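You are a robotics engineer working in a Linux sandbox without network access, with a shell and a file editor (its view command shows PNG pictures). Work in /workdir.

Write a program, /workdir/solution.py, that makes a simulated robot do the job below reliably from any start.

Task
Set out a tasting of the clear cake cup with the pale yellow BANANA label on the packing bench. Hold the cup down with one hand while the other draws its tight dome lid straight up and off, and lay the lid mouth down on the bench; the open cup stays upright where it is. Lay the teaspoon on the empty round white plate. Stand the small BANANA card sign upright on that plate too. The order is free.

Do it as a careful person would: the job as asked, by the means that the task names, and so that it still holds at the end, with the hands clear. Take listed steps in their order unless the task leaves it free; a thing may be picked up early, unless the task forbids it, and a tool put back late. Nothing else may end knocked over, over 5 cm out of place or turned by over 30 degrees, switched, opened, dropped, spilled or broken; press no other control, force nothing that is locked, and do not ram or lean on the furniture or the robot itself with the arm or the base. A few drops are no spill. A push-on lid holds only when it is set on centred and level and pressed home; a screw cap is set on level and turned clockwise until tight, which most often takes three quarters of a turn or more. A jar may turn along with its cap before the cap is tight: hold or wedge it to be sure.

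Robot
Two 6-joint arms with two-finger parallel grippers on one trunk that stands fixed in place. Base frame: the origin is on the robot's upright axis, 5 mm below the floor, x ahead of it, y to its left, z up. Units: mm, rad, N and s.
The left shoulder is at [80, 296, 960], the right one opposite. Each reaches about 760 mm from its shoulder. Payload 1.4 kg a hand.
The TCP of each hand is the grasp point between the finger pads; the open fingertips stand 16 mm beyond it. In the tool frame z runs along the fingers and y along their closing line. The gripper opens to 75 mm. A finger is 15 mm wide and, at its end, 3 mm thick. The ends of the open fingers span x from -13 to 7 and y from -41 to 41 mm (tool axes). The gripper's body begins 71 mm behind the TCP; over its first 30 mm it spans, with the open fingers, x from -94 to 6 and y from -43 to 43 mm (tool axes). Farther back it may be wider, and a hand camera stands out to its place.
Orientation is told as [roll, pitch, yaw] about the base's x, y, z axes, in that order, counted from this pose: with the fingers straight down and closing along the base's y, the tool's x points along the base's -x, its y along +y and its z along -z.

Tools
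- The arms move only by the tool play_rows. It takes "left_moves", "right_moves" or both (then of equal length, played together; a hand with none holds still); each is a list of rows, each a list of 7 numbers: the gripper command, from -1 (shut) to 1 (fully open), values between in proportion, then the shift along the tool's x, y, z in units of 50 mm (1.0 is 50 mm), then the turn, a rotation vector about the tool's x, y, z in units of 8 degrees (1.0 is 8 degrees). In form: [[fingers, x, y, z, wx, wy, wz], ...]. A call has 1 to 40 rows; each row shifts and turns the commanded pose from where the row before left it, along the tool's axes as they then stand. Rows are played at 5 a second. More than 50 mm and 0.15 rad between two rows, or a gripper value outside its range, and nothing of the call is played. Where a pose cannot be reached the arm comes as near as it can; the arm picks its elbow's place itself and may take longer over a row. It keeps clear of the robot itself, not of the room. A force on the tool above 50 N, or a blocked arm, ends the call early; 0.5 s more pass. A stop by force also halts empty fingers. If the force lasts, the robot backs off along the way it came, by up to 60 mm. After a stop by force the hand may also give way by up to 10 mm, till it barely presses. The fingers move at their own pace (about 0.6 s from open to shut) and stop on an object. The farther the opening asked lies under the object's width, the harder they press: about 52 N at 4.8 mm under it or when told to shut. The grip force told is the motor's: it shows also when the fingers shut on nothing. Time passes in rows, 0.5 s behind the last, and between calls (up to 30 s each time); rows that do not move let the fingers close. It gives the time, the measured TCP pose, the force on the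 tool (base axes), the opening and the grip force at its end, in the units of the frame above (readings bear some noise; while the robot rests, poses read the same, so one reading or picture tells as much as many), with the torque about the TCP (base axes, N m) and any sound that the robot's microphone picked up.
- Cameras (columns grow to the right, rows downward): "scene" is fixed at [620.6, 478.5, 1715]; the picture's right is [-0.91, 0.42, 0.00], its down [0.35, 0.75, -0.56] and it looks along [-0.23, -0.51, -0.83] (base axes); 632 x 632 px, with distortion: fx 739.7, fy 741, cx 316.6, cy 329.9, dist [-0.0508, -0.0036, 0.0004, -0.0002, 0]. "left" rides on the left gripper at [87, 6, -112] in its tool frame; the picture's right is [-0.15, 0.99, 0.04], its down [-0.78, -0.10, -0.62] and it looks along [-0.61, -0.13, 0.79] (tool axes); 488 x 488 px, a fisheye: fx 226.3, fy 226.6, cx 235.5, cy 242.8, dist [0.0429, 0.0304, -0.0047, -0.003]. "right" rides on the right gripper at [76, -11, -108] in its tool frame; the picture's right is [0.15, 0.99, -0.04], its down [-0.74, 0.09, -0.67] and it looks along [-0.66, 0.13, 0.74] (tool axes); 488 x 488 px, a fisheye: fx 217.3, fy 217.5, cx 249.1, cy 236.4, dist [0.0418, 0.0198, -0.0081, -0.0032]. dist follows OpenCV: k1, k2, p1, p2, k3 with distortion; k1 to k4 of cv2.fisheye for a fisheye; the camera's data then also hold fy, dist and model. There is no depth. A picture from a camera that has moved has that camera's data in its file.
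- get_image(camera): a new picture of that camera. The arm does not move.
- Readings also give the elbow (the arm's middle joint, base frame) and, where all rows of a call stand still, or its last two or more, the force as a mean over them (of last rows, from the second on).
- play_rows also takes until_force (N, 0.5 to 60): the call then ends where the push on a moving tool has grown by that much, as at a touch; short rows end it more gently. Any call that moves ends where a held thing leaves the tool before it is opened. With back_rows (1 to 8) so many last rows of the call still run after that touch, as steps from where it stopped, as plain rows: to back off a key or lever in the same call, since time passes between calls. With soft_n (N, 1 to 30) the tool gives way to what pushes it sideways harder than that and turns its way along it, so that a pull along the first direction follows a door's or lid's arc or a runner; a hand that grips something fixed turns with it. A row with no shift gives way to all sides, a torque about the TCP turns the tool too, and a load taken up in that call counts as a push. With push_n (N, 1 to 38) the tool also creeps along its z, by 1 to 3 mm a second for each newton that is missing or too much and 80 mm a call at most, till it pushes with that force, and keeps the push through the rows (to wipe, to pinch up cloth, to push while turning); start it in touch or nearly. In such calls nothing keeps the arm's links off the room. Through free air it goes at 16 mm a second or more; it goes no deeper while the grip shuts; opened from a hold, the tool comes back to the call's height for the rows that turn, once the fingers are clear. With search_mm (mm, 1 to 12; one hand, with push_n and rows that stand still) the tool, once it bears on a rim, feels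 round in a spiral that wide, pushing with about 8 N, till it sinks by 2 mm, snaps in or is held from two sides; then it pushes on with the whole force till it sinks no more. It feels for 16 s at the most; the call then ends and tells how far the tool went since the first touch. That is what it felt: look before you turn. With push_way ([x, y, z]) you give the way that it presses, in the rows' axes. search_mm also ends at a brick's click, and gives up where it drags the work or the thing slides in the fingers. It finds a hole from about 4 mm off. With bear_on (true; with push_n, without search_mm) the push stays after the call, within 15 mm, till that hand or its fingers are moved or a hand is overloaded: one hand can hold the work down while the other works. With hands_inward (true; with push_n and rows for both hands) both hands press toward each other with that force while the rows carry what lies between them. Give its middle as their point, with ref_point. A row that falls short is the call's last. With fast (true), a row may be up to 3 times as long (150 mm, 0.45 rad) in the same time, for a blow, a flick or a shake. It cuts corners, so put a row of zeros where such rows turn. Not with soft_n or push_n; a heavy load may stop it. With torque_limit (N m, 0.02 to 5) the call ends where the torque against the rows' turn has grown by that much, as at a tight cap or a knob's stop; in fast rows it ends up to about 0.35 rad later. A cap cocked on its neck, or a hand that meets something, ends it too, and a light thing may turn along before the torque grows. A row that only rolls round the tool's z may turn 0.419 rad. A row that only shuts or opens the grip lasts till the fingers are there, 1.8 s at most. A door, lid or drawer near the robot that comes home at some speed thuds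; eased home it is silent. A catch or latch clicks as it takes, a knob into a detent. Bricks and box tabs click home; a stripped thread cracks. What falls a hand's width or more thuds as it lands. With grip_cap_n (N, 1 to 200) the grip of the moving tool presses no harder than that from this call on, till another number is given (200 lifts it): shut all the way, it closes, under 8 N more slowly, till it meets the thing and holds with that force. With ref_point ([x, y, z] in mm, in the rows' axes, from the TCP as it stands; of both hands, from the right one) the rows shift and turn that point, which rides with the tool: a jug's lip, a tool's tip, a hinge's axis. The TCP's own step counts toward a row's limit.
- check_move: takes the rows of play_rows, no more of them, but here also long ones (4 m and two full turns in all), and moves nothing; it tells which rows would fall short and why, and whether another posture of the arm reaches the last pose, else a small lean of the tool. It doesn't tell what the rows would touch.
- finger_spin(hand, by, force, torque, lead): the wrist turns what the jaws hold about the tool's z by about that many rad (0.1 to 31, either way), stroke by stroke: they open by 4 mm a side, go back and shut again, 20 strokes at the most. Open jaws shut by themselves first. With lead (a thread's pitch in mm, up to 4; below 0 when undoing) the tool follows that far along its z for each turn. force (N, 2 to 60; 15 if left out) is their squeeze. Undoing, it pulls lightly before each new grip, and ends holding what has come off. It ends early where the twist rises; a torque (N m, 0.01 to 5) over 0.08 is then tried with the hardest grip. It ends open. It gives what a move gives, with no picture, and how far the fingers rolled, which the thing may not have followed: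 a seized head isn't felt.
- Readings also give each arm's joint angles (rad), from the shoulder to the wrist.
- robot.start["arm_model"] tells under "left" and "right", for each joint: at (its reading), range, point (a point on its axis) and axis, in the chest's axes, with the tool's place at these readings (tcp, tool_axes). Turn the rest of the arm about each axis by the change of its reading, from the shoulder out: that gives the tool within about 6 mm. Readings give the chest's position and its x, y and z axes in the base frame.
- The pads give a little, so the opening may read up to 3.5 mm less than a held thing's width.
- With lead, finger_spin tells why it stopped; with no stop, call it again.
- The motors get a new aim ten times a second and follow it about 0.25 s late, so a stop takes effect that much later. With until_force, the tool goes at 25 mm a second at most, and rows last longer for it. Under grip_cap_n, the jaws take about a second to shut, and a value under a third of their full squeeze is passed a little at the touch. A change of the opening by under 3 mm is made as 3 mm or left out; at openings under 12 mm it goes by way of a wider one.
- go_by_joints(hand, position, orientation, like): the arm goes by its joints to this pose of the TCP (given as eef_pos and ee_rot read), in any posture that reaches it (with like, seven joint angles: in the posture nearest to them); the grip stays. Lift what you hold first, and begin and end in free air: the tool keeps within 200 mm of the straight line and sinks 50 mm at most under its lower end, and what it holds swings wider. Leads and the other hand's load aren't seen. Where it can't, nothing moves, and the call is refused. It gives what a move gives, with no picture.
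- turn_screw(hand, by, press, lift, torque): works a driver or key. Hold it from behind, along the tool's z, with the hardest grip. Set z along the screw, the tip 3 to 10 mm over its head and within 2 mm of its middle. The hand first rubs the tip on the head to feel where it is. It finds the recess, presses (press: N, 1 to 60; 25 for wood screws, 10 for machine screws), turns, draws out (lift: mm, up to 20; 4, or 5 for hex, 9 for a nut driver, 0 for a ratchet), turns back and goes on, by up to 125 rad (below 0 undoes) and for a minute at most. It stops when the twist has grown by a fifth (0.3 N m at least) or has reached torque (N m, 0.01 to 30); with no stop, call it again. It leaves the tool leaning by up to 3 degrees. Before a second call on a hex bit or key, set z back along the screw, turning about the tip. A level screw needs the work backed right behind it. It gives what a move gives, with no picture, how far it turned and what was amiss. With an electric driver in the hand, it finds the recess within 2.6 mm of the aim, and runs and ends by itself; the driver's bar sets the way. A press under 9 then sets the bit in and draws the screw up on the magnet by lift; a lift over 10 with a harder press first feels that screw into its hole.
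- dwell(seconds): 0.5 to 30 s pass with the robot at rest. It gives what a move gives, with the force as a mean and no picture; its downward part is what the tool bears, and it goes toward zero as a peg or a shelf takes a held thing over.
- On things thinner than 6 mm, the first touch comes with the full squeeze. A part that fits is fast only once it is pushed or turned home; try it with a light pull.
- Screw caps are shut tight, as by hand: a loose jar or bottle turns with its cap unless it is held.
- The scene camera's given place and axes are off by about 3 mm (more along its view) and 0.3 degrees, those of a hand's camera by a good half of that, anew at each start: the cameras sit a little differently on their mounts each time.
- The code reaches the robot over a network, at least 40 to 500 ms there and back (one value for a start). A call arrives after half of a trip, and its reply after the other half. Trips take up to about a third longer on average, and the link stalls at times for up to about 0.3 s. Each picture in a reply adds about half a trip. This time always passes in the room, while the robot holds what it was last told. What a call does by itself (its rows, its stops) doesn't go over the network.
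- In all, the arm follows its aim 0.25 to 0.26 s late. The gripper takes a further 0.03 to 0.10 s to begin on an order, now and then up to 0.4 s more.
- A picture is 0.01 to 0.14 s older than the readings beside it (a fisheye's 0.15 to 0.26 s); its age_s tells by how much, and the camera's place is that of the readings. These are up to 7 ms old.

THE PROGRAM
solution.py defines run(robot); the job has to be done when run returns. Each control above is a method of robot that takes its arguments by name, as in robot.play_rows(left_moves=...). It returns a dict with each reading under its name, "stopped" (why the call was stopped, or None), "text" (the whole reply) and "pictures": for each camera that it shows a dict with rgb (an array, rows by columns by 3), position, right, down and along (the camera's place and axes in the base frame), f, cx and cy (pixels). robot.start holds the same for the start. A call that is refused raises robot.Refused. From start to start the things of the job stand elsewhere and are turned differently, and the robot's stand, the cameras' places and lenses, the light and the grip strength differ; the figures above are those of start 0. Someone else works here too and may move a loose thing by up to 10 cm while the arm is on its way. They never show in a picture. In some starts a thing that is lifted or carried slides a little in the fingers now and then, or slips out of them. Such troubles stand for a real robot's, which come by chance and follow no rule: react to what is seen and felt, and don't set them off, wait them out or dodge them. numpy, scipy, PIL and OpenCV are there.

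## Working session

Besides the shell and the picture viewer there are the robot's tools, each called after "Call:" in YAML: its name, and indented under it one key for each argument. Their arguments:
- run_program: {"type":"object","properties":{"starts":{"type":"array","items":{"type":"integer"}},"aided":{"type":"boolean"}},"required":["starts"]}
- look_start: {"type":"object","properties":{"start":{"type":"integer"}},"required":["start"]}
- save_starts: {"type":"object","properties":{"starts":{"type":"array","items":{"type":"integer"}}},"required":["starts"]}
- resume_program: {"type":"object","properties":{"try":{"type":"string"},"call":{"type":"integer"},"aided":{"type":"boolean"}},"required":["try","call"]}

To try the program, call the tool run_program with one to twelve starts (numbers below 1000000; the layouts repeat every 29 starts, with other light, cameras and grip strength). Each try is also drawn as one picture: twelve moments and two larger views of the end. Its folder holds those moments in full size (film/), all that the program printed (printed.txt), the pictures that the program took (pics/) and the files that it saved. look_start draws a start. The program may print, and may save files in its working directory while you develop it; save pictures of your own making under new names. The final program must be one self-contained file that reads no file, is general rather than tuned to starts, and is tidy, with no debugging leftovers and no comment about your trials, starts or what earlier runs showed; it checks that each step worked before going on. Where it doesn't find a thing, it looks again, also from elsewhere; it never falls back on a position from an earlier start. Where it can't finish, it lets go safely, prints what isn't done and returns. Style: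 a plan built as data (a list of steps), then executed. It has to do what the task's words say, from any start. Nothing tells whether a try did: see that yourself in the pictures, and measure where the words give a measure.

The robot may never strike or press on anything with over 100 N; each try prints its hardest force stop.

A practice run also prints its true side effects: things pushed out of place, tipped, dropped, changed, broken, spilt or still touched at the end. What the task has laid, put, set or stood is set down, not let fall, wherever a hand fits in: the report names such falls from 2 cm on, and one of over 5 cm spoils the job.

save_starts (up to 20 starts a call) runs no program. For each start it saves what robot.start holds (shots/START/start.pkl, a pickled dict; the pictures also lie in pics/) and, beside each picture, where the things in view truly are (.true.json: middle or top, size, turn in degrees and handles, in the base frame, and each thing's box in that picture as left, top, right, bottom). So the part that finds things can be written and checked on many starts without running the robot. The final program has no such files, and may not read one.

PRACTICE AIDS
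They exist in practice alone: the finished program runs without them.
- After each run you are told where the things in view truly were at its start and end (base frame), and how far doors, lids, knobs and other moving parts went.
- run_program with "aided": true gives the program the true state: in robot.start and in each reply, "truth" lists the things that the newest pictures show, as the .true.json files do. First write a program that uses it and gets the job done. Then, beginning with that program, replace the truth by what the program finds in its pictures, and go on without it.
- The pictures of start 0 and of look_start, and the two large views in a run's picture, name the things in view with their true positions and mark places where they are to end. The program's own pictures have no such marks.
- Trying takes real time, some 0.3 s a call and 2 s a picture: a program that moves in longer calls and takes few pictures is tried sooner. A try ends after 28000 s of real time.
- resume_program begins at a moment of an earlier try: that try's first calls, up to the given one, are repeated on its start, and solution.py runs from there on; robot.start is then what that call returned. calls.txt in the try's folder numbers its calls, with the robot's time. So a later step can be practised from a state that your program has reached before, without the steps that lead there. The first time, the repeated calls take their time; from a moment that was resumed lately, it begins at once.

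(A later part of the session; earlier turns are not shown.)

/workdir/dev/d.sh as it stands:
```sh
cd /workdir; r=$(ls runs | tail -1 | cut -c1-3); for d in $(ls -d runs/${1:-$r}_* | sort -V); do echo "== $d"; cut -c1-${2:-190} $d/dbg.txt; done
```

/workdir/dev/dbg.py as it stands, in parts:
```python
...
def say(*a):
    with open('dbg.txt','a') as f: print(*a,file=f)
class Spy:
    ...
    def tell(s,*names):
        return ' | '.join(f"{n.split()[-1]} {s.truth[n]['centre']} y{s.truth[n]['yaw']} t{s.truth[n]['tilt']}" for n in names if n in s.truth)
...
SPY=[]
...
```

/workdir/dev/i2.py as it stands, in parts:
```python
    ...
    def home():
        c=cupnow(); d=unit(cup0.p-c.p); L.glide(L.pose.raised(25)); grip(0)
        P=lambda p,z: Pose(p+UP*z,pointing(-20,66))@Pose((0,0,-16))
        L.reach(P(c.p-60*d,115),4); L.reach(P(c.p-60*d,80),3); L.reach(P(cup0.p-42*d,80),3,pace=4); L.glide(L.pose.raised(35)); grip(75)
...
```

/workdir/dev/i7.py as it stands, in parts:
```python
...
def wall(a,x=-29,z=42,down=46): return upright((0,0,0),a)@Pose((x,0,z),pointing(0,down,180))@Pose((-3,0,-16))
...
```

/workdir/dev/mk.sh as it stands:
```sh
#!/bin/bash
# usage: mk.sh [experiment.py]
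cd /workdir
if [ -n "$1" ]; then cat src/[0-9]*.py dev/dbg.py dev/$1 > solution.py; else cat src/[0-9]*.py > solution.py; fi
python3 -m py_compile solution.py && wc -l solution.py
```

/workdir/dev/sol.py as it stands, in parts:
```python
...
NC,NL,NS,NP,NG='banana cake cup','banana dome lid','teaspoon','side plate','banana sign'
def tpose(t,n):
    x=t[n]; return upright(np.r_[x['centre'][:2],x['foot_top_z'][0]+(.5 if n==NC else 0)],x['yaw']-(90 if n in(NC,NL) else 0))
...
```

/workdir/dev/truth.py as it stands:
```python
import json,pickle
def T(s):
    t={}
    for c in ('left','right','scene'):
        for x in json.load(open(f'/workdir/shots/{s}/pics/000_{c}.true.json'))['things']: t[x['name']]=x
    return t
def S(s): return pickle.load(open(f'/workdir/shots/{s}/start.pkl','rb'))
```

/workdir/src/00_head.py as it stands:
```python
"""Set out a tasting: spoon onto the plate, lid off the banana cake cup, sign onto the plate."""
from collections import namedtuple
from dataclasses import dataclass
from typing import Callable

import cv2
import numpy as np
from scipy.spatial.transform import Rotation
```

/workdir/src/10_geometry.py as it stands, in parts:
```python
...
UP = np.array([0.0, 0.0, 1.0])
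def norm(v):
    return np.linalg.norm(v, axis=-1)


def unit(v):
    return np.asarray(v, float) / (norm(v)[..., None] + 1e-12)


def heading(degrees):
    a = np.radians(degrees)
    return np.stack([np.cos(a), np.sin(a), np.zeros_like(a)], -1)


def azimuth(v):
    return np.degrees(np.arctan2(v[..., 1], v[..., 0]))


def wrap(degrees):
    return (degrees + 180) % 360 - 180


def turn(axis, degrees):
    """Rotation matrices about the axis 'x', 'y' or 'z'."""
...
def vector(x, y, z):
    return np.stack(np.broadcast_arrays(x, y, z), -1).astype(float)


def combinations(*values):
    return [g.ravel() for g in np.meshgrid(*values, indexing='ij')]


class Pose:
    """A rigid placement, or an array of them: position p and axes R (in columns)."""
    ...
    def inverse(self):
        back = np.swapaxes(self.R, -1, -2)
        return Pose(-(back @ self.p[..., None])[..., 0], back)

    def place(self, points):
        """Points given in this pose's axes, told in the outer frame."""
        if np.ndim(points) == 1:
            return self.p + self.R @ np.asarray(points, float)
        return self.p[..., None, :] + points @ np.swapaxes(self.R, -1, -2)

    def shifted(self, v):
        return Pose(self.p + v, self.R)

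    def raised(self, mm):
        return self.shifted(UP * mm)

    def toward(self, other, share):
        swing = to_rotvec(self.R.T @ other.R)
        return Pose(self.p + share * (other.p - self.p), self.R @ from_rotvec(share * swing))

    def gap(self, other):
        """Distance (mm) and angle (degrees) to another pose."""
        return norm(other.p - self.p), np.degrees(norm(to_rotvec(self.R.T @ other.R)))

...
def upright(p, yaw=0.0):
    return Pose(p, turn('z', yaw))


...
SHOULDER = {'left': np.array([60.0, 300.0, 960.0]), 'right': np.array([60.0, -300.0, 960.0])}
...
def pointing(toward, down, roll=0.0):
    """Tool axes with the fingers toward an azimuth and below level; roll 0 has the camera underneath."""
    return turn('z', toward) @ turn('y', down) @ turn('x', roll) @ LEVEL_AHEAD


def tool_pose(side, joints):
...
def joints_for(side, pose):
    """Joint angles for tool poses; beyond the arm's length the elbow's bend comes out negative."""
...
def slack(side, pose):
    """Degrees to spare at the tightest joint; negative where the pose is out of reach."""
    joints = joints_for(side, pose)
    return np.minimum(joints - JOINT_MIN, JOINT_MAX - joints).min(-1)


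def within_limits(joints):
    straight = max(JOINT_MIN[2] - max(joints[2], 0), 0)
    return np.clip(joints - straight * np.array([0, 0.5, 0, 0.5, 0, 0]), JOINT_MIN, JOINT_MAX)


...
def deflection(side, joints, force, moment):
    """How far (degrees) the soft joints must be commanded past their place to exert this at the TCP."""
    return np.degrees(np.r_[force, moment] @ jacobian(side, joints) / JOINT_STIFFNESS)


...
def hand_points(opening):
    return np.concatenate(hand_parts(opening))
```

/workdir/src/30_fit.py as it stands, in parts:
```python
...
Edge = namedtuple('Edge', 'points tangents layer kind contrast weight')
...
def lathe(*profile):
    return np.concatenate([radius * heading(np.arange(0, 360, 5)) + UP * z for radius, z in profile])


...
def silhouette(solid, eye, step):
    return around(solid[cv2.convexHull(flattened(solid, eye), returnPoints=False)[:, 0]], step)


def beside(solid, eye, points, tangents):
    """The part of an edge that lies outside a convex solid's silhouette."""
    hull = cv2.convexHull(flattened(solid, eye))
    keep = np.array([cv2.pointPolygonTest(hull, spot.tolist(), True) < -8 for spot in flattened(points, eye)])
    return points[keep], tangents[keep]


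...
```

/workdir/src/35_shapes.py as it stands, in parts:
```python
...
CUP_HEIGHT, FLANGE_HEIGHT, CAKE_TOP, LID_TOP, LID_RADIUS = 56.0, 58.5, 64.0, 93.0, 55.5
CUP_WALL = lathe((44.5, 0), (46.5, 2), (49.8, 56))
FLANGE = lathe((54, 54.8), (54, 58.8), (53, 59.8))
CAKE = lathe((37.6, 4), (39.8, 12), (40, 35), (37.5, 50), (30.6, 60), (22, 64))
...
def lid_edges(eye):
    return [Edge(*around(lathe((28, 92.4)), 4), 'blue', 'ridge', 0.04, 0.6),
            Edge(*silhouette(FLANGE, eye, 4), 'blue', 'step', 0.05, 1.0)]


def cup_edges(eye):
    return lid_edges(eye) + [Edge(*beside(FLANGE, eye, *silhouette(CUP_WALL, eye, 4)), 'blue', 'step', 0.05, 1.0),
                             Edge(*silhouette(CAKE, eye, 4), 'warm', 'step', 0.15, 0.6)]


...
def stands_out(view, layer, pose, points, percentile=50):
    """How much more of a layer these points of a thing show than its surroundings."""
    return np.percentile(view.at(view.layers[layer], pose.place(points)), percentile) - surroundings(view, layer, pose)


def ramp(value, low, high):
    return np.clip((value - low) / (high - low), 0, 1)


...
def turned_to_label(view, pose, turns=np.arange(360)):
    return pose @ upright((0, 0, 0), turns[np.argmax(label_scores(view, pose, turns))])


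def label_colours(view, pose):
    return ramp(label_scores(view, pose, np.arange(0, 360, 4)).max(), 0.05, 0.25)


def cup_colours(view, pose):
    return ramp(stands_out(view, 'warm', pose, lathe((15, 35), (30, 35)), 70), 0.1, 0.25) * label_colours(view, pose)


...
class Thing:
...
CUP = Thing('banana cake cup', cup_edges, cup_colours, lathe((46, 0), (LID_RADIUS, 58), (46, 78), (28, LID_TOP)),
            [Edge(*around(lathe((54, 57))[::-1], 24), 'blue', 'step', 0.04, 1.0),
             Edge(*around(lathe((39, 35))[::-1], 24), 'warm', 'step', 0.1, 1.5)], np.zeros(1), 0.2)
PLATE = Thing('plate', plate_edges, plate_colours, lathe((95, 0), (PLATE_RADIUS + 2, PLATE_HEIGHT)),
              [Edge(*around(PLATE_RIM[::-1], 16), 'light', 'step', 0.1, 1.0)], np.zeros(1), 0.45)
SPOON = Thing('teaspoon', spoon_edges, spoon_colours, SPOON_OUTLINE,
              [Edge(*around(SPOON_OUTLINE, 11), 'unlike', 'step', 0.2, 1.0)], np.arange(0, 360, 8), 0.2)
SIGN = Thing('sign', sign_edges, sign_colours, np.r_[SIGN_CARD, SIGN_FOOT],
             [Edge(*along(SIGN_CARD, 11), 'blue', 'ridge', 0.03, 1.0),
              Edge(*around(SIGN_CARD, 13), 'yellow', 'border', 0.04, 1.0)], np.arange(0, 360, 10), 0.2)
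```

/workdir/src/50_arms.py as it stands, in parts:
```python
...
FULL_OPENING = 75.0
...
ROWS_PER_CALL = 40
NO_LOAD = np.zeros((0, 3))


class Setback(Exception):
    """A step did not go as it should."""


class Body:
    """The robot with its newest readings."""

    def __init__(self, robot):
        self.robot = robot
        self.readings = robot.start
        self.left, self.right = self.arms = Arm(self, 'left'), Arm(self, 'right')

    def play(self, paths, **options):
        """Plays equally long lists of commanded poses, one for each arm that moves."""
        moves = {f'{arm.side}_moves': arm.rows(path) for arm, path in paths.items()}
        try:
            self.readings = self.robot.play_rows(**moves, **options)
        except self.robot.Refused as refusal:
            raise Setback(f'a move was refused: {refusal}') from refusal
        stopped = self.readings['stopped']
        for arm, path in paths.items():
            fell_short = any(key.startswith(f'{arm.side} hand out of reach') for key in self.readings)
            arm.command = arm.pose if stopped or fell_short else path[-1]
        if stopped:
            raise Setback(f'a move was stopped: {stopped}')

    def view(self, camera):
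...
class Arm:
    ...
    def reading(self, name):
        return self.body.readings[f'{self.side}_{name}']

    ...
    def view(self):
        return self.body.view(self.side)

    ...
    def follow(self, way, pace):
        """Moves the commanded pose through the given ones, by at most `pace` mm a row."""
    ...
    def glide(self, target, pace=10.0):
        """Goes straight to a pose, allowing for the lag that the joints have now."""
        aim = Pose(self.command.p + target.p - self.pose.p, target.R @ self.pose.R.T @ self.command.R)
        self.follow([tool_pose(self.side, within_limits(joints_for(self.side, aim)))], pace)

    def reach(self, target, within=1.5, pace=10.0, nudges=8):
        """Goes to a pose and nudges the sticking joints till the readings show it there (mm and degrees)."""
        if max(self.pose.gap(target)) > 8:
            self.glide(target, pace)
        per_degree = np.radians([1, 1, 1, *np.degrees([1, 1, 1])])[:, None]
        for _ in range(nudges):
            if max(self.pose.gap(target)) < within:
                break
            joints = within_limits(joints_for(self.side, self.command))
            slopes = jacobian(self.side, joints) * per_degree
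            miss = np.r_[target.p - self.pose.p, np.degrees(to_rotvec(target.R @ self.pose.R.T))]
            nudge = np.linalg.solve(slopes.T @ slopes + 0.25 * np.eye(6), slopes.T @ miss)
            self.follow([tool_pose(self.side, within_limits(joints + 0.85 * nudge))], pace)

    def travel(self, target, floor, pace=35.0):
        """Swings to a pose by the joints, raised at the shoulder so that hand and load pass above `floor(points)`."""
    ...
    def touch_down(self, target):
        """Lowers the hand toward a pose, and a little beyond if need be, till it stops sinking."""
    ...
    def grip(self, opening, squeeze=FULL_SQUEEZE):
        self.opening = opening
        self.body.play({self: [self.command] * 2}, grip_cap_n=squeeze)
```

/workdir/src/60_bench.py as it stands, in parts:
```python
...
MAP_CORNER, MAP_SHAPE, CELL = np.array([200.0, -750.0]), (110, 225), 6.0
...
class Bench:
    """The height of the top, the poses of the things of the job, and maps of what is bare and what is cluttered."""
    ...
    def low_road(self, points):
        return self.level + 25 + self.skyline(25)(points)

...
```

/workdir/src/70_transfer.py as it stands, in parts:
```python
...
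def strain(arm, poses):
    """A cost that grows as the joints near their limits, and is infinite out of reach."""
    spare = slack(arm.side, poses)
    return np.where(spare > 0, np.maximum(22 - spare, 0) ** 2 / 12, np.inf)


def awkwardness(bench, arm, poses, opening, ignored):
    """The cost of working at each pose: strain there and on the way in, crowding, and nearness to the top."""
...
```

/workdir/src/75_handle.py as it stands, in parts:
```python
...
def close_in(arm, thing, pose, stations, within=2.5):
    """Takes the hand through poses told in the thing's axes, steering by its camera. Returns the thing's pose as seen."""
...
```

```bash
cd /workdir && python3 - <<'E'
s=open('src/00_head.py').read()
s=s.replace("from dataclasses","from contextlib import suppress\nfrom dataclasses")
open('src/00_head.py','w').write(s)
s=open('src/50_arms.py').read()
s=s.replace('''class Body:''','''class Slip(Setback):
    """What a hand held has left it."""


class Body:''')
s=s.replace('''        self.readings = robot.start
''','''        self.readings = robot.start
        self.sounds = ''
''')
s=s.replace('''        stopped = self.readings['stopped']
''','''        stopped = self.readings['stopped']
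        self.sounds += str(self.readings.get('heard') or '')
''')
s=s.replace('''            raise Setback(f'a move was stopped: {stopped}')''','''            raise (Slip if 'left the tool' in stopped else Setback)(f'a move was stopped: {stopped}')''')
s=s.replace('''        if max(self.pose.gap(target)) > 8:
            self.glide(target, pace)
''','''        if slack(self.side, target) < -40:
            raise Setback(f'a place is beyond the {self.side} arm')
        if max(self.pose.gap(target)) > 8:
            self.glide(target, pace)
''')
s=s.replace('''            if max(self.pose.gap(target)) < within:
                break
''','''            if max(self.pose.gap(target)) < within or norm(self.reading('wrist_force')) > 20:
                break
''')
s=s.replace('''        self.body.play({self: [self.command] * 2}, grip_cap_n=squeeze)''','''        with suppress(Slip):
            self.body.play({self: [self.command] * 2}, grip_cap_n=squeeze)

    def budge(self, shift, pace=5.0):
        self.follow([self.command.shifted(shift)], pace)''')
s=s.replace('''class Setback(Exception):''','''LOOKOUT = {side: Pose((380, 330 * y, 1130), pointing(-20 * y, 57)) for side, y in (('left', 1), ('right', -1))}


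class Setback(Exception):''').replace("np.zeros((0, 3))\n\n\nLOOKOUT","np.zeros((0, 3))\nLOOKOUT")
open('src/50_arms.py','w').write(s)
s=open('src/35_shapes.py').read()
s=s.replace('''def cup_edges(eye):
    return lid_edges(eye) + [Edge(*beside(FLANGE, eye, *silhouette(CUP_WALL, eye, 4)), 'blue', 'step', 0.05, 1.0),
                             Edge(*silhouette(CAKE, eye, 4), 'warm', 'step', 0.15, 0.6)]
''','''def open_cup_edges(eye, rim=CUP_RIM):
    return [Edge(*silhouette(rim, eye, 4), 'blue', 'step', 0.05, 1.0),
            Edge(*beside(rim, eye, *silhouette(CUP_WALL, eye, 4)), 'blue', 'step', 0.05, 1.0),
            Edge(*silhouette(CAKE, eye, 4), 'warm', 'step', 0.15, 0.6)]


def cup_edges(eye):
    return lid_edges(eye)[:1] + open_cup_edges(eye, FLANGE)
''').replace('''FLANGE = lathe(''','''CUP_RIM = lathe((53, 55), (53, 56.5))
FLANGE = lathe(''')
s=s.replace('''def cup_colours(view, pose):
    return ramp(stands_out(view, 'warm', pose, lathe((15, 35), (30, 35)), 70), 0.1, 0.25) * label_colours(view, pose)
''','''def cake_colours(view, pose):
    return ramp(stands_out(view, 'warm', pose, lathe((15, 35), (30, 35)), 70), 0.1, 0.25)


def cup_colours(view, pose):
    return cake_colours(view, pose) * label_colours(view, pose)
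''')
s=s.replace('''PLATE = Thing(''','''OPEN_CUP = Thing('open cup', open_cup_edges, cake_colours, lathe((46, 0), (53, 56), (30, CAKE_TOP)), CUP.sketch, np.zeros(1), 0.2)
LID = Thing('lid', lid_edges, label_colours, lathe((LID_RADIUS, 57), (46, 78), (28, LID_TOP)), CUP.sketch[:1], np.zeros(1), 0.2)
PLATE = Thing(''')
open('src/35_shapes.py','w').write(s)
E
cat > src/80_lid.py <<'E'


# ---------------------------------------------------------------- opening the cup

# The cup and its lid are wider than the hands open. The lid is pinched at the edge of its flat crown, and the cup is
# gripped across one corner of its wall. Both have ten flats, one of them under the label.
CORNERS = np.arange(18, 360, 36)
CROWN_HEIGHT, CROWN_WIDTH, LID_MOUTH = 91.5, 54.5, 57.0
Opening = namedtuple('Opening', 'cost cup hold pinch')


def crown_grip(way, down):
    return upright((0, 0, 0), way) @ Pose(vector(9 - 0.23 * down, 0, CROWN_HEIGHT), pointing(0, down)) @ Pose((-5, 0, -16))


def wall_grip(way, height, axes):
    return upright((0, 0, 0), way) @ Pose((-29, 0, height), axes) @ Pose((-3, 0, -16))


def way_of(pose):
    return unit(pose.R[..., 2] * (1, 1, 0))


def backed(pose, back, up=0.0):
    return pose.shifted(UP * up - way_of(pose) * back)


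def pinch_costs(bench, arm, poses, thing=CUP):
    crowding = bench.crowding(poses.place(hand_points(FULL_OPENING)), [thing])
    return strain(arm, backed(poses, -6, 10)) + 0.5 * crowding


def hold_options(bench, arm, cups):
    """Ways to grip the wall from above the bench, clear of the lid's way, and their costs with the cup at each pose."""
    corner, off, down, lean = combinations(CORNERS, (-5, 0, 5), (42, 46, 52), (-7, 0, 7))
    holds = wall_grip(corner + off, 42, turn('x', lean) @ pointing(0, down, 180))
    poses = cups[:, None] @ holds
    spare = slack(arm.side, poses)
    costs = np.where(spare > -4, 4 * np.maximum(7 - spare, 0), np.inf) + np.abs(lean) + 2 * np.abs(off) + np.abs(down - 46) / 2
    reached = np.isfinite(costs)
    costs[reached] += 0.5 * bench.crowding(poses[reached].place(hand_points(FULL_OPENING)), [CUP])
    return holds, costs


def plan_opening(body, bench):
    """How the left hand holds and the right one pinches, and the pose nearest the cup's own at which they can."""
    cup, options = bench.poses[CUP], []
    corner, down = combinations(CORNERS, (9, 14, 19))
    pinches = crown_grip(corner, down)
    turns = np.arange(-18, 19, 3)
    slides = [np.zeros(3)] + [mm * heading(way) for mm in (20, 40, 60, 90, 120, 150) for way in range(150, 271, 20)]
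    for slide in slides:
        sliding = slide.any() * (norm(slide) / 2 + bench.crowding(cup.shifted(slide).place(CUP.solid), [CUP]))
        if options and sliding > min(option.cost for option in options):
            continue
        cups = upright(cup.p + slide, cup.yaw + turns)
        holds, holding = hold_options(bench, body.left, cups)
        pinching = pinch_costs(bench, body.right, cups[:, None] @ pinches) + (19 - down) / 2
        shifting = sliding + np.abs(turns) / 4 + 14 * (slide.any() | (turns != 0))
        apart = wrap(azimuth(way_of(pinches)) - azimuth(way_of(holds))[:, None])
        costs = shifting[:, None, None] + holding[:, :, None] + pinching[:, None] + np.where(np.abs(apart - 108) < 17, 0, np.inf)
        k, i, j = np.unravel_index(np.argmin(costs), costs.shape)
        options.append(Opening(costs[k, i, j], cups[k], holds[i], pinches[j]))
    return min(options, key=lambda option: option.cost)


def pinch_crown(bench, arm, thing, pinch):
    """The fingers start low on the dome and ride up to the crown's edge. Returns the pose as this hand sees it."""
    pose = bench.poses[thing]
    arm.opening = FULL_OPENING
    arm.travel(pose @ backed(pinch, 45, 35), bench.low_road)
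    pose = close_in(arm, thing, pose, [backed(pinch, 45, 35)])
    for depth in (5.5, 8, 4, 10):
        pose = close_in(arm, thing, pose, [backed(pinch, 5, 9)])
        arm.reach(pose @ pinch.raised(-depth), within=1.2, nudges=5)
        arm.grip(CROWN_WIDTH - 10, 3)
        arm.budge(-8 * UP)
        w = arm.width
        arm.grip(CROWN_WIDTH - 10)
        say('  crown', arm.side, w, arm.width)
        if arm.width > CROWN_WIDTH - 2.5:
            return pose
        arm.grip(FULL_OPENING)
    raise Setback('the fingers find no hold on the lid')


def slide_along(arm, seen, start, end):
    """Moves the hand so that the cup, which it sees at one pose, goes over the top as from start to end."""
    motion = upright(seen.p + (end.p - start.p) * (1, 1, 0), end.yaw - start.yaw) @ Pose(-seen.p)
    arm.reach(motion @ arm.pose, within=3, pace=4, nudges=3)


def shift_cup(bench, arm, target):
    """Slides and turns the shut cup by its lid."""
    cup = bench.poses[CUP]
    corner, down = combinations(CORNERS, np.arange(20, 61, 10))
    pinches = crown_grip(corner, down)
    costs = pinch_costs(bench, arm, cup @ pinches) + pinch_costs(bench, arm, target @ pinches) + np.abs(down - 30) / 5
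    if np.isinf(costs.min()):
        raise Setback('the cup is out of reach')
    slide_along(arm, pinch_crown(bench, arm, CUP, pinches[np.argmin(costs)]), cup, target)
    bench.poses[CUP] = target
    arm.budge(-8 * UP)
    arm.grip(FULL_OPENING)
    arm.follow([arm.command.raised(25), backed(arm.command, 50, 60)], 10)


def draw_lid(body):
    """Holds the cup down and draws the lid up ever harder. Whenever the hold slips, the hands lean more on each other."""
    holder, puller = body.arms
    at_rest = {arm: joints_for(arm.side, arm.command) for arm in body.arms}
    ahead, roll_axis, height = way_of(holder.pose), way_of(puller.pose), puller.pose.p[2]

    def exert(lean, pull, rows):
        loads = {holder: (max(lean - 2, 0) * ahead - 0.7 * pull * UP, np.zeros(3)),
                 puller: (pull * UP - lean * ahead, (50 * lean + 27 * pull) * roll_axis)}
        aims = {arm: tool_pose(arm.side, within_limits(joints + deflection(arm.side, joints, *loads[arm])))
                for arm, joints in at_rest.items()}
        with suppress(Slip):
            body.play({arm: [arm.command.toward(aim, (k + 1) / rows) for k in range(rows)] for arm, aim in aims.items()})

    def slip():
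        return puller.pose.p[2] - holder.pose.p[2] - holder.width

    lean, pull, body.sounds = 3, 0, ''
    exert(lean, pull, 6)
    holder.grip(64, lean + 2)
    while pull < 30 and lean < 14 and puller.pose.p[2] < height + 22 and 'pop' not in body.sounds:
        before = slip()
        exert(lean, pull, 2)
        if pull % 3 == 0 or slip() > before + 1.5: say('   ', lean, pull, holder.width, holder.reading('grip_force'), '%.1f %.1f' % (slip() - before, puller.pose.p[2] - height), puller.width)
        if slip() < before + 1.5:
            pull += 0.5
        elif 'pop' not in body.sounds:
            lean += 1
            holder.grip(64, lean + 2)
    if 'pop' not in body.sounds:
        holder.grip(FULL_OPENING)
        exert(0, 0, 20)
        raise Setback('the lid did not come off')


def spot_for_lid(bench, arm, near):
    """The lid's pose on a bare place, turned the way that the hand should come."""
    room = cv2.distanceTransform(bench.bare.astype(np.uint8), cv2.DIST_L2, 5) * CELL
    places, room = bench.places[::2, ::2], room[::2, ::2]
    roomy = (room > 0.5 * LID_RADIUS) & (norm(places - near) < 450)
    places, room = places[roomy], room[roomy]
    costs = np.maximum(LID_RADIUS + 35 - room, 0) ** 2 / 8 + norm(places - near) / 6
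    costs += bench.crowding(places[:, None] + lathe((LID_RADIUS + 25, 0), (LID_RADIUS / 2, 0))[::4], [LID])
    spots = upright(places[:, None] - UP * LID_MOUTH, azimuth(places - SHOULDER[arm.side])[:, None] + np.arange(-45, 46, 15))
    costs = costs[:, None] + awkwardness(bench, arm, spots @ crown_grip(0, 35), FULL_OPENING, [LID])
    if not np.isfinite(costs).any():
        raise Setback('there is no bare place for the lid within reach')
    return spots[np.unravel_index(np.argmin(costs), costs.shape)]


def lay_lid(bench, arm, spot):
    """The lid's far edge lands first; under a light grip it then swings level."""
    final = spot @ crown_grip(0, 35)
    arm.travel(final.raised(45), lambda points: bench.low_road(points) - 12, pace=15)
    arm.reach(final.raised(38), within=4, nudges=3)
    arm.view()
    say('  over', SPY[0].tell(NL), arm.width)
    arm.grip(CROWN_WIDTH - 10, 6)
    say('  touch', np.diff(arm.touch_down(final)))
    arm.view()
    say('  down', SPY[0].tell(NL), arm.width, (arm.pose.p - final.p))
    arm.budge(-14 * UP)
    arm.budge(18 * UP)
    arm.view()
    say('  pressed', SPY[0].tell(NL), arm.width, (arm.pose.p - final.p))
    arm.grip(FULL_OPENING)
    arm.load = NO_LOAD
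    bench.poses[LID] = spot
    arm.follow([arm.command.raised(30), backed(arm.command, 40, 80)], 10)


def push_cup(body, bench, target):
    """Pushes the open cup over the top, nested between two open fingers."""
    cup = bench.poses[OPEN_CUP]
    off, down, roll = combinations(np.arange(-20, 21, 5), (36, 40, 44), (0, 180))
    pushes = wall_grip(azimuth(target.p - cup.p) - cup.yaw + off, 34, pointing(0, down + roll / 30, roll))
    costs = np.array([sum(awkwardness(bench, arm, pose @ pushes, FULL_OPENING, [OPEN_CUP]) for pose in (cup, target))
                      for arm in body.arms]) + off ** 2 / 10
    if np.isinf(costs.min()):
        raise Setback('no hand can push the cup back to its place')
    side, best = np.unravel_index(np.argmin(costs), costs.shape)
    arm, push = body.arms[side], pushes[best]
    arm.opening = FULL_OPENING
    arm.travel(cup @ backed(push, 40, 45), bench.low_road)
    seen = close_in(arm, OPEN_CUP, cup, [backed(push, 40, 45), backed(push, 20, 3)])
    arm.reach(seen @ backed(push, 3), within=2, pace=5, nudges=4)
    slide_along(arm, seen, cup, target)
    bench.poses[OPEN_CUP] = target
    arm.follow([backed(arm.command, 25, 5), backed(arm.command, 45, 70)], 10)
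    return arm
E
cat > dev/i9.py <<'E'
def work(spy,b):
    spy.tag='first'; b.view('scene')
    bench=Bench(); bench.level=spy.pose(NP).p[2]; L,R=b.arms; home=spy.pose(NC)
    bench.poses={CUP:spy.pose(NC),PLATE:upright(spy.pose(NP).p),SPOON:spy.pose(NS),SIGN:spy.pose(NG)}
    P=bench.places; bench.bare=((P[...,0]>home.p[0]-130)&(P[...,0]<home.p[0]+110)&(P[...,1]>spy.pose(NP).p[1])).astype(np.float32)
    def plan_it():
        t=time.time(); plan=plan_opening(b,bench); c=bench.poses[CUP]
        say('plan %.0f'%plan.cost,plan.cup.p-c.p,'turn %.0f'%wrap(plan.cup.yaw-c.yaw),'hold %.0f pinch %.0f down %.0f'%(azimuth(way_of(plan.cup@plan.hold)),azimuth(way_of(plan.cup@plan.pinch)),-np.degrees(np.arcsin(plan.pinch.R[2,2]))),'%.1fs'%(time.time()-t)); return plan
    plan=plan_it()
    if max(plan.cup.gap(bench.poses[CUP]))>1:
        spy.tag='shift'; shift_cup(bench,L,plan.cup); L.view(); say('shifted',spy.pose(NC).p-plan.cup.p,wrap(spy.pose(NC).yaw-plan.cup.yaw),spy.tell(NC))
    spy.tag='station'; cup=bench.poses[CUP]
    L.travel(cup@backed(plan.hold,50,35),bench.low_road)
    cup=close_in(L,CUP,cup,[backed(plan.hold,50,35)]); y=cup.yaw; cup=turned_to_label(L.view(),cup,np.arange(-15,16)); say('label',wrap(cup.yaw-y))
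    spy.tag='crown'; pinch_crown(bench,R,CUP,plan.pinch)
    spy.tag='hold'; cup=close_in(L,CUP,cup,[backed(plan.hold,50,35),backed(plan.hold,20,2)],1.5); L.reach(cup@plan.hold,1.2,nudges=4)
    say('hold',np.round(L.pose.gap(cup@plan.hold),1),spy.tell(NC),'call',spy.n); c=spy.pose(NC)
    spy.tag='draw'; draw_lid(b); L.view(); R.view(); say('popped',R.width,spy.pose(NC).p-c.p,spy.tell(NL),'call',spy.n)
    if R.width<50: return
    R.load=plan.pinch.inverse().place(LID.solid[::6]); del bench.poses[CUP]; bench.poses[OPEN_CUP]=spy.pose(NC)
    L.grip(75); L.glide(backed(L.pose,45,25)); spy.tag='open'; L.view()
    bench.poses[CUP]=home; spot=spot_for_lid(bench,R,c.p); del bench.poses[CUP]; say('spot',spot.p+UP*75.5,spot.yaw)
    spy.tag='lay'; lay_lid(bench,R,spot); R.view(); say('laid',spy.tell(NL,NC))
    for a in (R,L): a.travel(LOOKOUT[a.side],bench.low_road)
    if norm(home.p-spy.pose(NC).p)>20:
        spy.tag='push'; a=push_cup(b,bench,home); a.travel(LOOKOUT[a.side],bench.low_road)
    spy.tag='last'; b.view('scene'); L.view(); R.view(); say('home',spy.pose(NC).p-home.p,wrap(spy.pose(NC).yaw-home.yaw))
E
bash dev/mk.sh i9.py; cat > dev/j1.py <<'E'
import sys; sys.path.insert(0,'dev')
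from sol import *
from types import SimpleNamespace as N
b=N(left=N(side='left'),right=N(side='right'))
for s in range(29):
    t=TR(s); bench=Bench(); bench.level=tpose(t,NP).p[2]; c=tpose(t,NC); bench.poses={CUP:c,PLATE:tpose(t,NP)}
    t0=time.time(); plan=plan_opening(b,bench)
    print(s,'%.0f'%plan.cost,(plan.cup.p-c.p)[:2].round(),'t%.0f'%wrap(plan.cup.yaw-c.yaw),'h%.0f p%.0f d%.0f'%(azimuth(way_of(plan.cup@plan.hold)),azimuth(way_of(plan.cup@plan.pinch)),-np.degrees(np.arcsin(plan.pinch.R[2,2]))),'%.1fs'%(time.time()-t0),end=' |\n'[:2+s%2])
E
python3 dev/j1.py
```

```text
1232 solution.py
0 0 [0. 0.] t0 h-61 p47 d19 0.1s |1 41 [-26. -31.] t6 h-70 p38 d9 0.5s |
2 20 [0. 0.] t-12 h-63 p45 d14 0.2s |3 51 [-39. -46.] t6 h-70 p38 d9 0.7s |
4 13 [0. 0.] t0 h-79 p29 d9 0.2s |5 12 [0. 0.] t0 h-67 p46 d14 0.2s |
6 33 [-13. -15.] t3 h-66 p42 d9 0.4s |7 0 [0. 0.] t0 h-79 p29 d19 0.1s |
8 0 [0. 0.] t0 h-73 p35 d19 0.1s |9 79 [-77. -92.] t-9 h-64 p44 d14 0.8s |
10 0 [0. 0.] t0 h-81 p27 d19 0.1s |11 10 [0. 0.] t0 h-80 p21 d14 0.1s |
12 7 [0. 0.] t0 h-80 p28 d9 0.1s |13 34 [-13. -15.] t12 h-63 p45 d9 0.5s |
14 87 [-77. -92.] t9 h-63 p45 d9 0.8s |15 31 [-13. -15.] t3 h-64 p44 d9 0.5s |
16 80 [-77. -92.] t-15 h-67 p41 d14 0.8s |17 10 [0. 0.] t0 h-85 p16 d14 0.1s |
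18 39 [-35. -20.] t0 h-67 p41 d9 0.5s |19 32 [-13. -15.] t12 h-77 p31 d9 0.4s |
20 51 [-39. -46.] t3 h-64 p44 d9 0.7s |21 0 [0. 0.] t0 h-84 p24 d19 0.1s |
22 0 [0. 0.] t0 h-78 p30 d19 0.1s |23 7 [0. 0.] t0 h-54 p54 d9 0.1s |
24 29 [-17. -10.] t0 h-70 p38 d9 0.3s |25 64 [-58. -69.] t9 h-78 p30 d14 0.6s |
26 18 [0. 0.] t0 h-74 p34 d9 0.2s |27 7 [0. 0.] t0 h-87 p14 d19 0.1s |
28 0 [0. 0.] t0 h-77 p31 d19 0.1s |
```

Call:
run_program:
  starts: [2,15,14,23]
  aided: true

```text
start 2: the program ran to its end; ended at 131 s after 96 calls; force stops 0; side effects: none; picture: runs/036_start2/film.png
truly, at the start (base frame, mm): banana cake cup middle [551.0, 234.0, 919.0], turned -87.0 degrees; teaspoon middle [553.0, 118.0, 898.0], turned 5.0 degrees; side plate middle [495.0, -54.0, 901.0], turned 11.0 degrees; banana sign middle [556.0, -291.0, 916.0], turned 32.0 degrees; small banana cake middle [551.0, 234.0, 925.0], turned -59.0 degrees; banana dome lid middle [551.0, 234.0, 966.0], turned -87.0 degrees; right bench cupboard door middle [405.0, -398.0, 501.0], turned to 0.0 degrees (shut 0.0, open 108.0); spare silk sunflower middle [725.0, -303.0, 942.0], turned 89.0 degrees; bud pot middle [722.0, -303.0, 917.0], turned 90.0 degrees; left bench cupboard door middle [410.0, 169.0, 501.0], turned to 0.0 degrees (shut 0.0, open 108.0); cream jug middle [683.0, -131.0, 941.0], turned 129.0 degrees; glass of glaze middle [661.0, 70.0, 934.0], turned 116.0 degrees
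truly, at the end (base frame, mm): banana cake cup middle [559.0, 214.0, 919.0], turned -105.0 degrees; teaspoon middle [575.0, 127.0, 898.0], turned 4.0 degrees; side plate middle [495.0, -54.0, 901.0], turned 11.0 degrees; banana sign middle [556.0, -291.0, 916.0], turned 32.0 degrees; small banana cake middle [558.0, 214.0, 925.0], turned -76.0 degrees; banana dome lid middle [512.0, 116.0, 915.0], turned -118.0 degrees; spare silk sunflower middle [725.0, -303.0, 942.0], turned 89.0 degrees; carrot dome lid middle [721.0, -478.0, 966.0], turned -66.0 degrees; bud pot middle [722.0, -303.0, 917.0], turned 90.0 degrees; cream jug middle [683.0, -131.0, 941.0], turned 129.0 degrees; small carrot cake middle [721.0, -478.0, 925.0], turned -139.0 degrees; carrot cake cup middle [721.0, -478.0, 919.0], turned -66.0 degrees; glass of glaze middle [661.0, 70.0, 934.0], turned 116.0 degrees; microwave door middle [810.0, 287.0, 1032.0], turned to 0.0 degrees (shut 0.0, open 100.0)
truly, parts that move: right bench cupboard door turns from 0 (shut) to 108 (open) degrees: 0 at the start, 0 to 0 on the way, 0 at the end; left bench cupboard door turns from 0 (shut) to 108 (open) degrees: 0 at the start, 0 to 0 on the way, 0 at the end; microwave door turns from 0 (shut) to 100 (open) degrees: 0 at the start, 0 to 0 on the way, 0 at the end; microwave power dial turns from 0 (shut) to 180 (open) degrees: 180 at the start, 180 to 180 on the way, 180 at the end; microwave timer dial turns from 0 (shut) to 300 (open) degrees: 0 at the start, 0 to 0 on the way, 0 at the end; microwave turntable turns from 0 (shut) to 90 (open) degrees: 0 at the start, 0 to 0 on the way, 0 at the end

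start 15: the program ran to its end; ended at 140 s after 124 calls; force stops 0; side effects: none; picture: runs/036_start15/film.png
truly, at the start (base frame, mm): banana cake cup middle [560.0, 266.0, 938.0], turned -67.0 degrees; teaspoon middle [619.0, 184.0, 917.0], turned 7.0 degrees; side plate middle [548.0, -105.0, 920.0], turned 100.0 degrees; banana sign middle [449.0, -288.0, 934.0], turned -49.0 degrees; small banana cake middle [560.0, 266.0, 944.0], turned -39.0 degrees; banana dome lid middle [560.0, 266.0, 985.0], turned -67.0 degrees; left bench cupboard door middle [430.0, 193.0, 520.0], turned to 0.0 degrees (shut 0.0, open 108.0); right bench cupboard door middle [464.0, -373.0, 520.0], turned to 0.0 degrees (shut 0.0, open 108.0)
truly, at the end (base frame, mm): banana cake cup middle [570.0, 274.0, 938.0], turned -66.0 degrees; teaspoon middle [619.0, 182.0, 917.0], turned 9.0 degrees; side plate middle [548.0, -105.0, 920.0], turned 100.0 degrees; banana sign middle [449.0, -288.0, 934.0], turned -49.0 degrees; small banana cake middle [569.0, 273.0, 944.0], turned -42.0 degrees; banana dome lid middle [519.0, 75.0, 928.0], turned -68.0 degrees; spare silk sunflower middle [777.0, -256.0, 961.0], turned 93.0 degrees; carrot dome lid middle [782.0, -428.0, 985.0], turned -48.0 degrees
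truly, parts that move: left bench cupboard door turns from 0 (shut) to 108 (open) degrees: 0 at the start, 0 to 0 on the way, 0 at the end; right bench cupboard door turns from 0 (shut) to 108 (open) degrees: 0 at the start, 0 to 0 on the way, 0 at the end; microwave door turns from 0 (shut) to 100 (open) degrees: 0 at the start, 0 to 0 on the way, 0 at the end; microwave timer dial turns from 0 (shut) to 300 (open) degrees: 0 at the start, 0 to 0 on the way, 0 at the end; microwave power dial turns from 0 (shut) to 180 (open) degrees: 180 at the start, 180 to 180 on the way, 180 at the end; microwave turntable turns from 0 (shut) to 90 (open) degrees: 0 at the start, 0 to 0 on the way, 0 at the end

start 14: the program ran to its end; ended at 158 s after 115 calls; force stops 0; side effects: cup banana was moved or tipped; picture: runs/036_start14/film.png
truly, at the start (base frame, mm): banana cake cup middle [626.0, 349.0, 931.0], turned -108.0 degrees; teaspoon middle [573.0, 223.0, 910.0], turned -176.0 degrees; side plate middle [591.0, 19.0, 913.0], turned 95.0 degrees; banana sign middle [554.0, -268.0, 928.0], turned -118.0 degrees; right bench cupboard door middle [492.0, -317.0, 513.0], turned to 0.0 degrees (shut 0.0, open 108.0); spare silk sunflower middle [812.0, -222.0, 954.0], turned 89.0 degrees; bud pot middle [809.0, -222.0, 929.0], turned 90.0 degrees; small banana cake middle [626.0, 349.0, 937.0], turned -80.0 degrees; carrot cake cup middle [774.0, -501.0, 931.0], turned -39.0 degrees; banana dome lid middle [626.0, 349.0, 978.0], turned -108.0 degrees; small carrot cake middle [774.0, -501.0, 937.0], turned -112.0 degrees; carrot dome lid middle [774.0, -501.0, 978.0], turned -39.0 degrees
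truly, at the end (base frame, mm): banana cake cup middle [630.0, 349.0, 931.0], turned -108.0 degrees; teaspoon middle [573.0, 217.0, 910.0], turned -171.0 degrees; side plate middle [583.0, 28.0, 913.0], turned 79.0 degrees; banana sign middle [554.0, -268.0, 928.0], turned -118.0 degrees; small banana cake middle [630.0, 349.0, 937.0], turned -77.0 degrees; banana dome lid middle [581.0, 96.0, 939.0], turned -120.0 degrees
truly, parts that move: right bench cupboard door turns from 0 (shut) to 108 (open) degrees: 0 at the start, 0 to 0 on the way, 0 at the end; microwave door turns from 0 (shut) to 100 (open) degrees: 0 at the start, 0 to 0 on the way, 0 at the end; microwave power dial turns from 0 (shut) to 180 (open) degrees: 180 at the start, 180 to 180 on the way, 180 at the end; microwave timer dial turns from 0 (shut) to 300 (open) degrees: 0 at the start, 0 to 0 on the way, 0 at the end; microwave turntable turns from 0 (shut) to 90 (open) degrees: 0 at the start, 0 to 0 on the way, 0 at the end; left bench cupboard door turns from 0 (shut) to 108 (open) degrees: 0 at the start, 0 to 0 on the way, 0 at the end

start 23: the program ran to its end; ended at 109 s after 100 calls; force stops 0; side effects: cup banana was pushed out of place; cup banana was moved or tipped; picture: runs/036_start23/film.png
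truly, at the start (base frame, mm): banana cake cup middle [510.0, 287.0, 927.0], turned -90.0 degrees; teaspoon middle [513.0, 144.0, 906.0], turned 143.0 degrees; side plate middle [492.0, -77.0, 909.0], turned 121.0 degrees; banana sign middle [523.0, -272.0, 924.0], turned 163.0 degrees; small banana cake middle [510.0, 287.0, 933.0], turned -62.0 degrees; banana dome lid middle [510.0, 287.0, 974.0], turned -90.0 degrees; glass of glaze middle [642.0, 93.0, 941.0], turned 146.0 degrees; left bench cupboard door middle [390.0, 172.0, 509.0], turned to 0.0 degrees (shut 0.0, open 108.0); right bench cupboard door middle [447.0, -391.0, 509.0], turned to 0.0 degrees (shut 0.0, open 108.0); spare silk sunflower middle [754.0, -262.0, 950.0], turned 96.0 degrees; bud pot middle [752.0, -263.0, 925.0], turned 96.0 degrees
truly, at the end (base frame, mm): banana cake cup middle [524.0, 230.0, 927.0], turned -68.0 degrees; teaspoon middle [513.0, 144.0, 906.0], turned 143.0 degrees; side plate middle [492.0, -77.0, 909.0], turned 121.0 degrees; banana sign middle [523.0, -272.0, 924.0], turned 163.0 degrees; small banana cake middle [525.0, 229.0, 933.0], turned -44.0 degrees; banana dome lid middle [471.0, 83.0, 917.0], turned -81.0 degrees; spare silk sunflower middle [754.0, -262.0, 950.0], turned 96.0 degrees; microwave door middle [775.0, 334.0, 1040.0], turned to 0.0 degrees (shut 0.0, open 100.0); glass of glaze middle [642.0, 93.0, 941.0], turned 146.0 degrees; bud pot middle [752.0, -263.0, 925.0], turned 96.0 degrees
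truly, parts that move: left bench cupboard door turns from 0 (shut) to 108 (open) degrees: 0 at the start, 0 to 0 on the way, 0 at the end; right bench cupboard door turns from 0 (shut) to 108 (open) degrees: 0 at the start, 0 to 0 on the way, 0 at the end; microwave door turns from 0 (shut) to 100 (open) degrees: 0 at the start, 0 to 0 on the way, 0 at the end; microwave timer dial turns from 0 (shut) to 300 (open) degrees: 0 at the start, 0 to 0 on the way, 0 at the end; microwave power dial turns from 0 (shut) to 180 (open) degrees: 180 at the start, 180 to 180 on the way, 180 at the end; microwave turntable turns from 0 (shut) to 90 (open) degrees: 0 at the start, 0 to 0 on the way, 0 at the end
```

```bash
cd /workdir && bash dev/d.sh "" 150
```

```text
== runs/036_start2
plan 20 [0. 0. 0.] turn -12 hold -63 pinch 45 down 14 0.3s
  crown left 54.5 54.0
shifted [  1. -10.   0.] 0.0 cup [552.0, 224.0, 919.0] y-99.0 t0
label 0.0
  crown right 57.5 54.2
hold [2.9 0.5] cup [557.0, 226.0, 919.0] y-103.0 t0 call 55
    3 0 71.9 4.6 0.0 0.8 54.2
    3 3.0 71.8 4.2 -0.0 1.5 54.2
   ! 67 stopped in row 2 (left hand): the held thing left the tool; the commanded pose is now the measured one [('heard', 'pop'), ('stopped in row 2 (
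    3 4.5 64.1 0.0 26.3 15.8 54.2
popped 54.2 [ 3. -8.  0.] lid [546.0, 245.0, 981.0] y-100.0 t3 call 69
spot [512.  114.  909.5] 27.487478235970855
  over lid [502.0, 111.0, 945.0] y-115.0 t24 54.2
  touch [-0.1 -1.3 -0.5 -0.4 -2.4 -2.2 -4.6 -8.8 -4.7 -0.3 -0.3]
  down lid [510.0, 112.0, 915.0] y-118.0 t6 54.5 [-1.  -1.2 10.7]
  pressed lid [511.0, 113.0, 915.0] y-118.0 t6 54.5 [ 0.7 -0.9 11. ]
   ! 92 None [('right hand out of reach, approached as far as the arm can', "row 1 (row 1: the arm can't take that pose from this posture; short by 0.
laid lid [512.0, 116.0, 915.0] y-118.0 t6 | cup [559.0, 214.0, 919.0] y-105.0 t0
SETBACK no hand can push the cup back to its place
== runs/036_start14
plan 173 [-103.9  -60.     0. ] turn 15 hold -57 pinch 51 down 9 0.7s
  crown left 69.8 54.4
shifted [-11.1 -15.    0. ] -6.0 cup [511.0, 274.0, 931.0] y-99.0 t0
label -5.0105873583083
  crown right 64.8 56.9
hold [2.8 0.5] cup [518.0, 273.0, 931.0] y-101.0 t0 call 58
    3 0 74.2 6.5 0.0 0.3 56.5
    3 3.0 74.2 6.8 0.4 1.8 56.5
    3 6.0 74.2 6.0 0.1 3.6 56.5
   ! 75 None [('heard', 'pop')]
    3 7.0 74.2 6.0 58.4 62.1 56.5
popped 56.5 [ 1. -3.  0.] lid [506.0, 293.0, 1040.0] y-97.0 t9 call 77
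spot [584.  114.  921.5] 23.311428481200956
  over lid [572.0, 109.0, 964.0] y-127.0 t29 56.5
  touch [-0.9 -0.2 -0.2 -0.9 -0.3 -0.5 -0.6]
  down lid [577.0, 109.0, 962.0] y-128.0 t25 56.9 [ 3.   0.3 37.5]
  pressed lid [581.0, 107.0, 947.0] y-121.0 t6 56.2 [-2.2 -4.8 26.6]
laid lid [581.0, 96.0, 939.0] y-120.0 t12 | cup [517.0, 267.0, 931.0] y-99.0 t0
home [4. 0. 0.] 0.0
== runs/036_start15
plan 37 [-17.3 -10.    0. ] turn 3 hold -64 pinch 44 down 9 0.3s
  crown left 54.5 53.8
shifted [ -7.7 -11.    0. ] -5.0 cup [535.0, 245.0, 938.0] y-69.0 t0
label -6.00102113675203
  crown right 55.4 54.1
hold [1.3 0.5] cup [539.0, 243.0, 938.0] y-69.0 t0 call 63
    3 0 66.2 4.9 5.7 0.4 54.1
    4 0 66.2 5.0 0.0 0.5 54.1
    4 3.0 66.2 4.6 -0.1 1.9 54.3
   ! 78 None [('heard', 'pop')]
    4 5.0 65.5 0.4 9.6 11.0 54.3
popped 54.3 [ -1. -23.   0.] lid [534.0, 256.0, 1003.0] y-67.0 t3 call 80
spot [536.   78.  928.5] 23.453709216705967
  over lid [519.0, 80.0, 973.0] y-85.0 t28 54.3
  touch [-6.5 -1.3 -2.2 -4.2 -2.1 -2.6 -2.4 -0.6 -0.1]
  down lid [523.0, 84.0, 951.0] y-85.0 t28 54.7 [ 3.   2.6 13.3]
  pressed lid [524.0, 84.0, 951.0] y-86.0 t27 54.7 [ 3.6  2.7 12.8]
laid lid [519.0, 75.0, 928.0] y-68.0 t0 | cup [538.0, 220.0, 938.0] y-70.0 t0
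   ! 120 None [('left hand out of reach, approached as far as the arm can', 'row 10 (row 10: joint 4 at its end (1 is at the shoulder); short by 11.0 
home [10.  8.  0.] 1.0
== runs/036_start23
plan 14 [0. 0. 0.] turn 0 hold -54 pinch 54 down 9 0.2s
label 0.0
  crown right 54.7 53.8
hold [1.2 0.3] cup [514.0, 289.0, 927.0] y-90.0 t0 call 36
   ! 39 stopped in row 1 (left hand): the held thing left the tool; the commanded pose is now the measured one [('stopped in row 1 (left hand)', 'the 
    3 0 63.4 0.0 1.5 1.1 53.8
    3 3.0 63.7 1.6 1.1 2.6 53.8
    3 4.5 63.4 0.7 1.8 3.5 53.8
    4 6.0 63.7 1.6 0.8 3.9 53.8
    4 6.5 63.7 2.1 2.1 4.8 53.8
    5 7.0 63.7 1.6 2.2 5.3 53.8
    6 8.0 63.7 2.9 2.5 7.9 53.8
    8 9.0 63.7 3.0 0.7 9.1 53.8
    8 11.0 64.0 4.1 2.9 13.4 53.8
    9 11.0 64.0 3.9 2.5 15.7 53.8
    10 11.0 64.0 4.1 1.8 16.8 53.8
   ! 79 None [('heard', 'pop')]
    11 12.0 63.4 0.1 42.7 66.5 53.8
popped 53.8 [  9. -56.   0.] lid [472.0, 322.0, 1036.0] y-83.0 t4 call 81
spot [476.  114.  917.5] 29.861938147903132
  over lid [464.0, 105.0, 953.0] y-105.0 t42 53.8
  touch [-2.9 -0.8 -0.4]
  down lid [466.0, 106.0, 949.0] y-105.0 t42 54.7 [ 0.6  0.6 31. ]
  pressed lid [468.0, 107.0, 951.0] y-104.0 t46 54.4 [ 4.   1.3 32.5]
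laid lid [471.0, 83.0, 917.0] y-81.0 t0 | cup [524.0, 230.0, 927.0] y-68.0 t0
SETBACK no hand can push the cup back to its place
```

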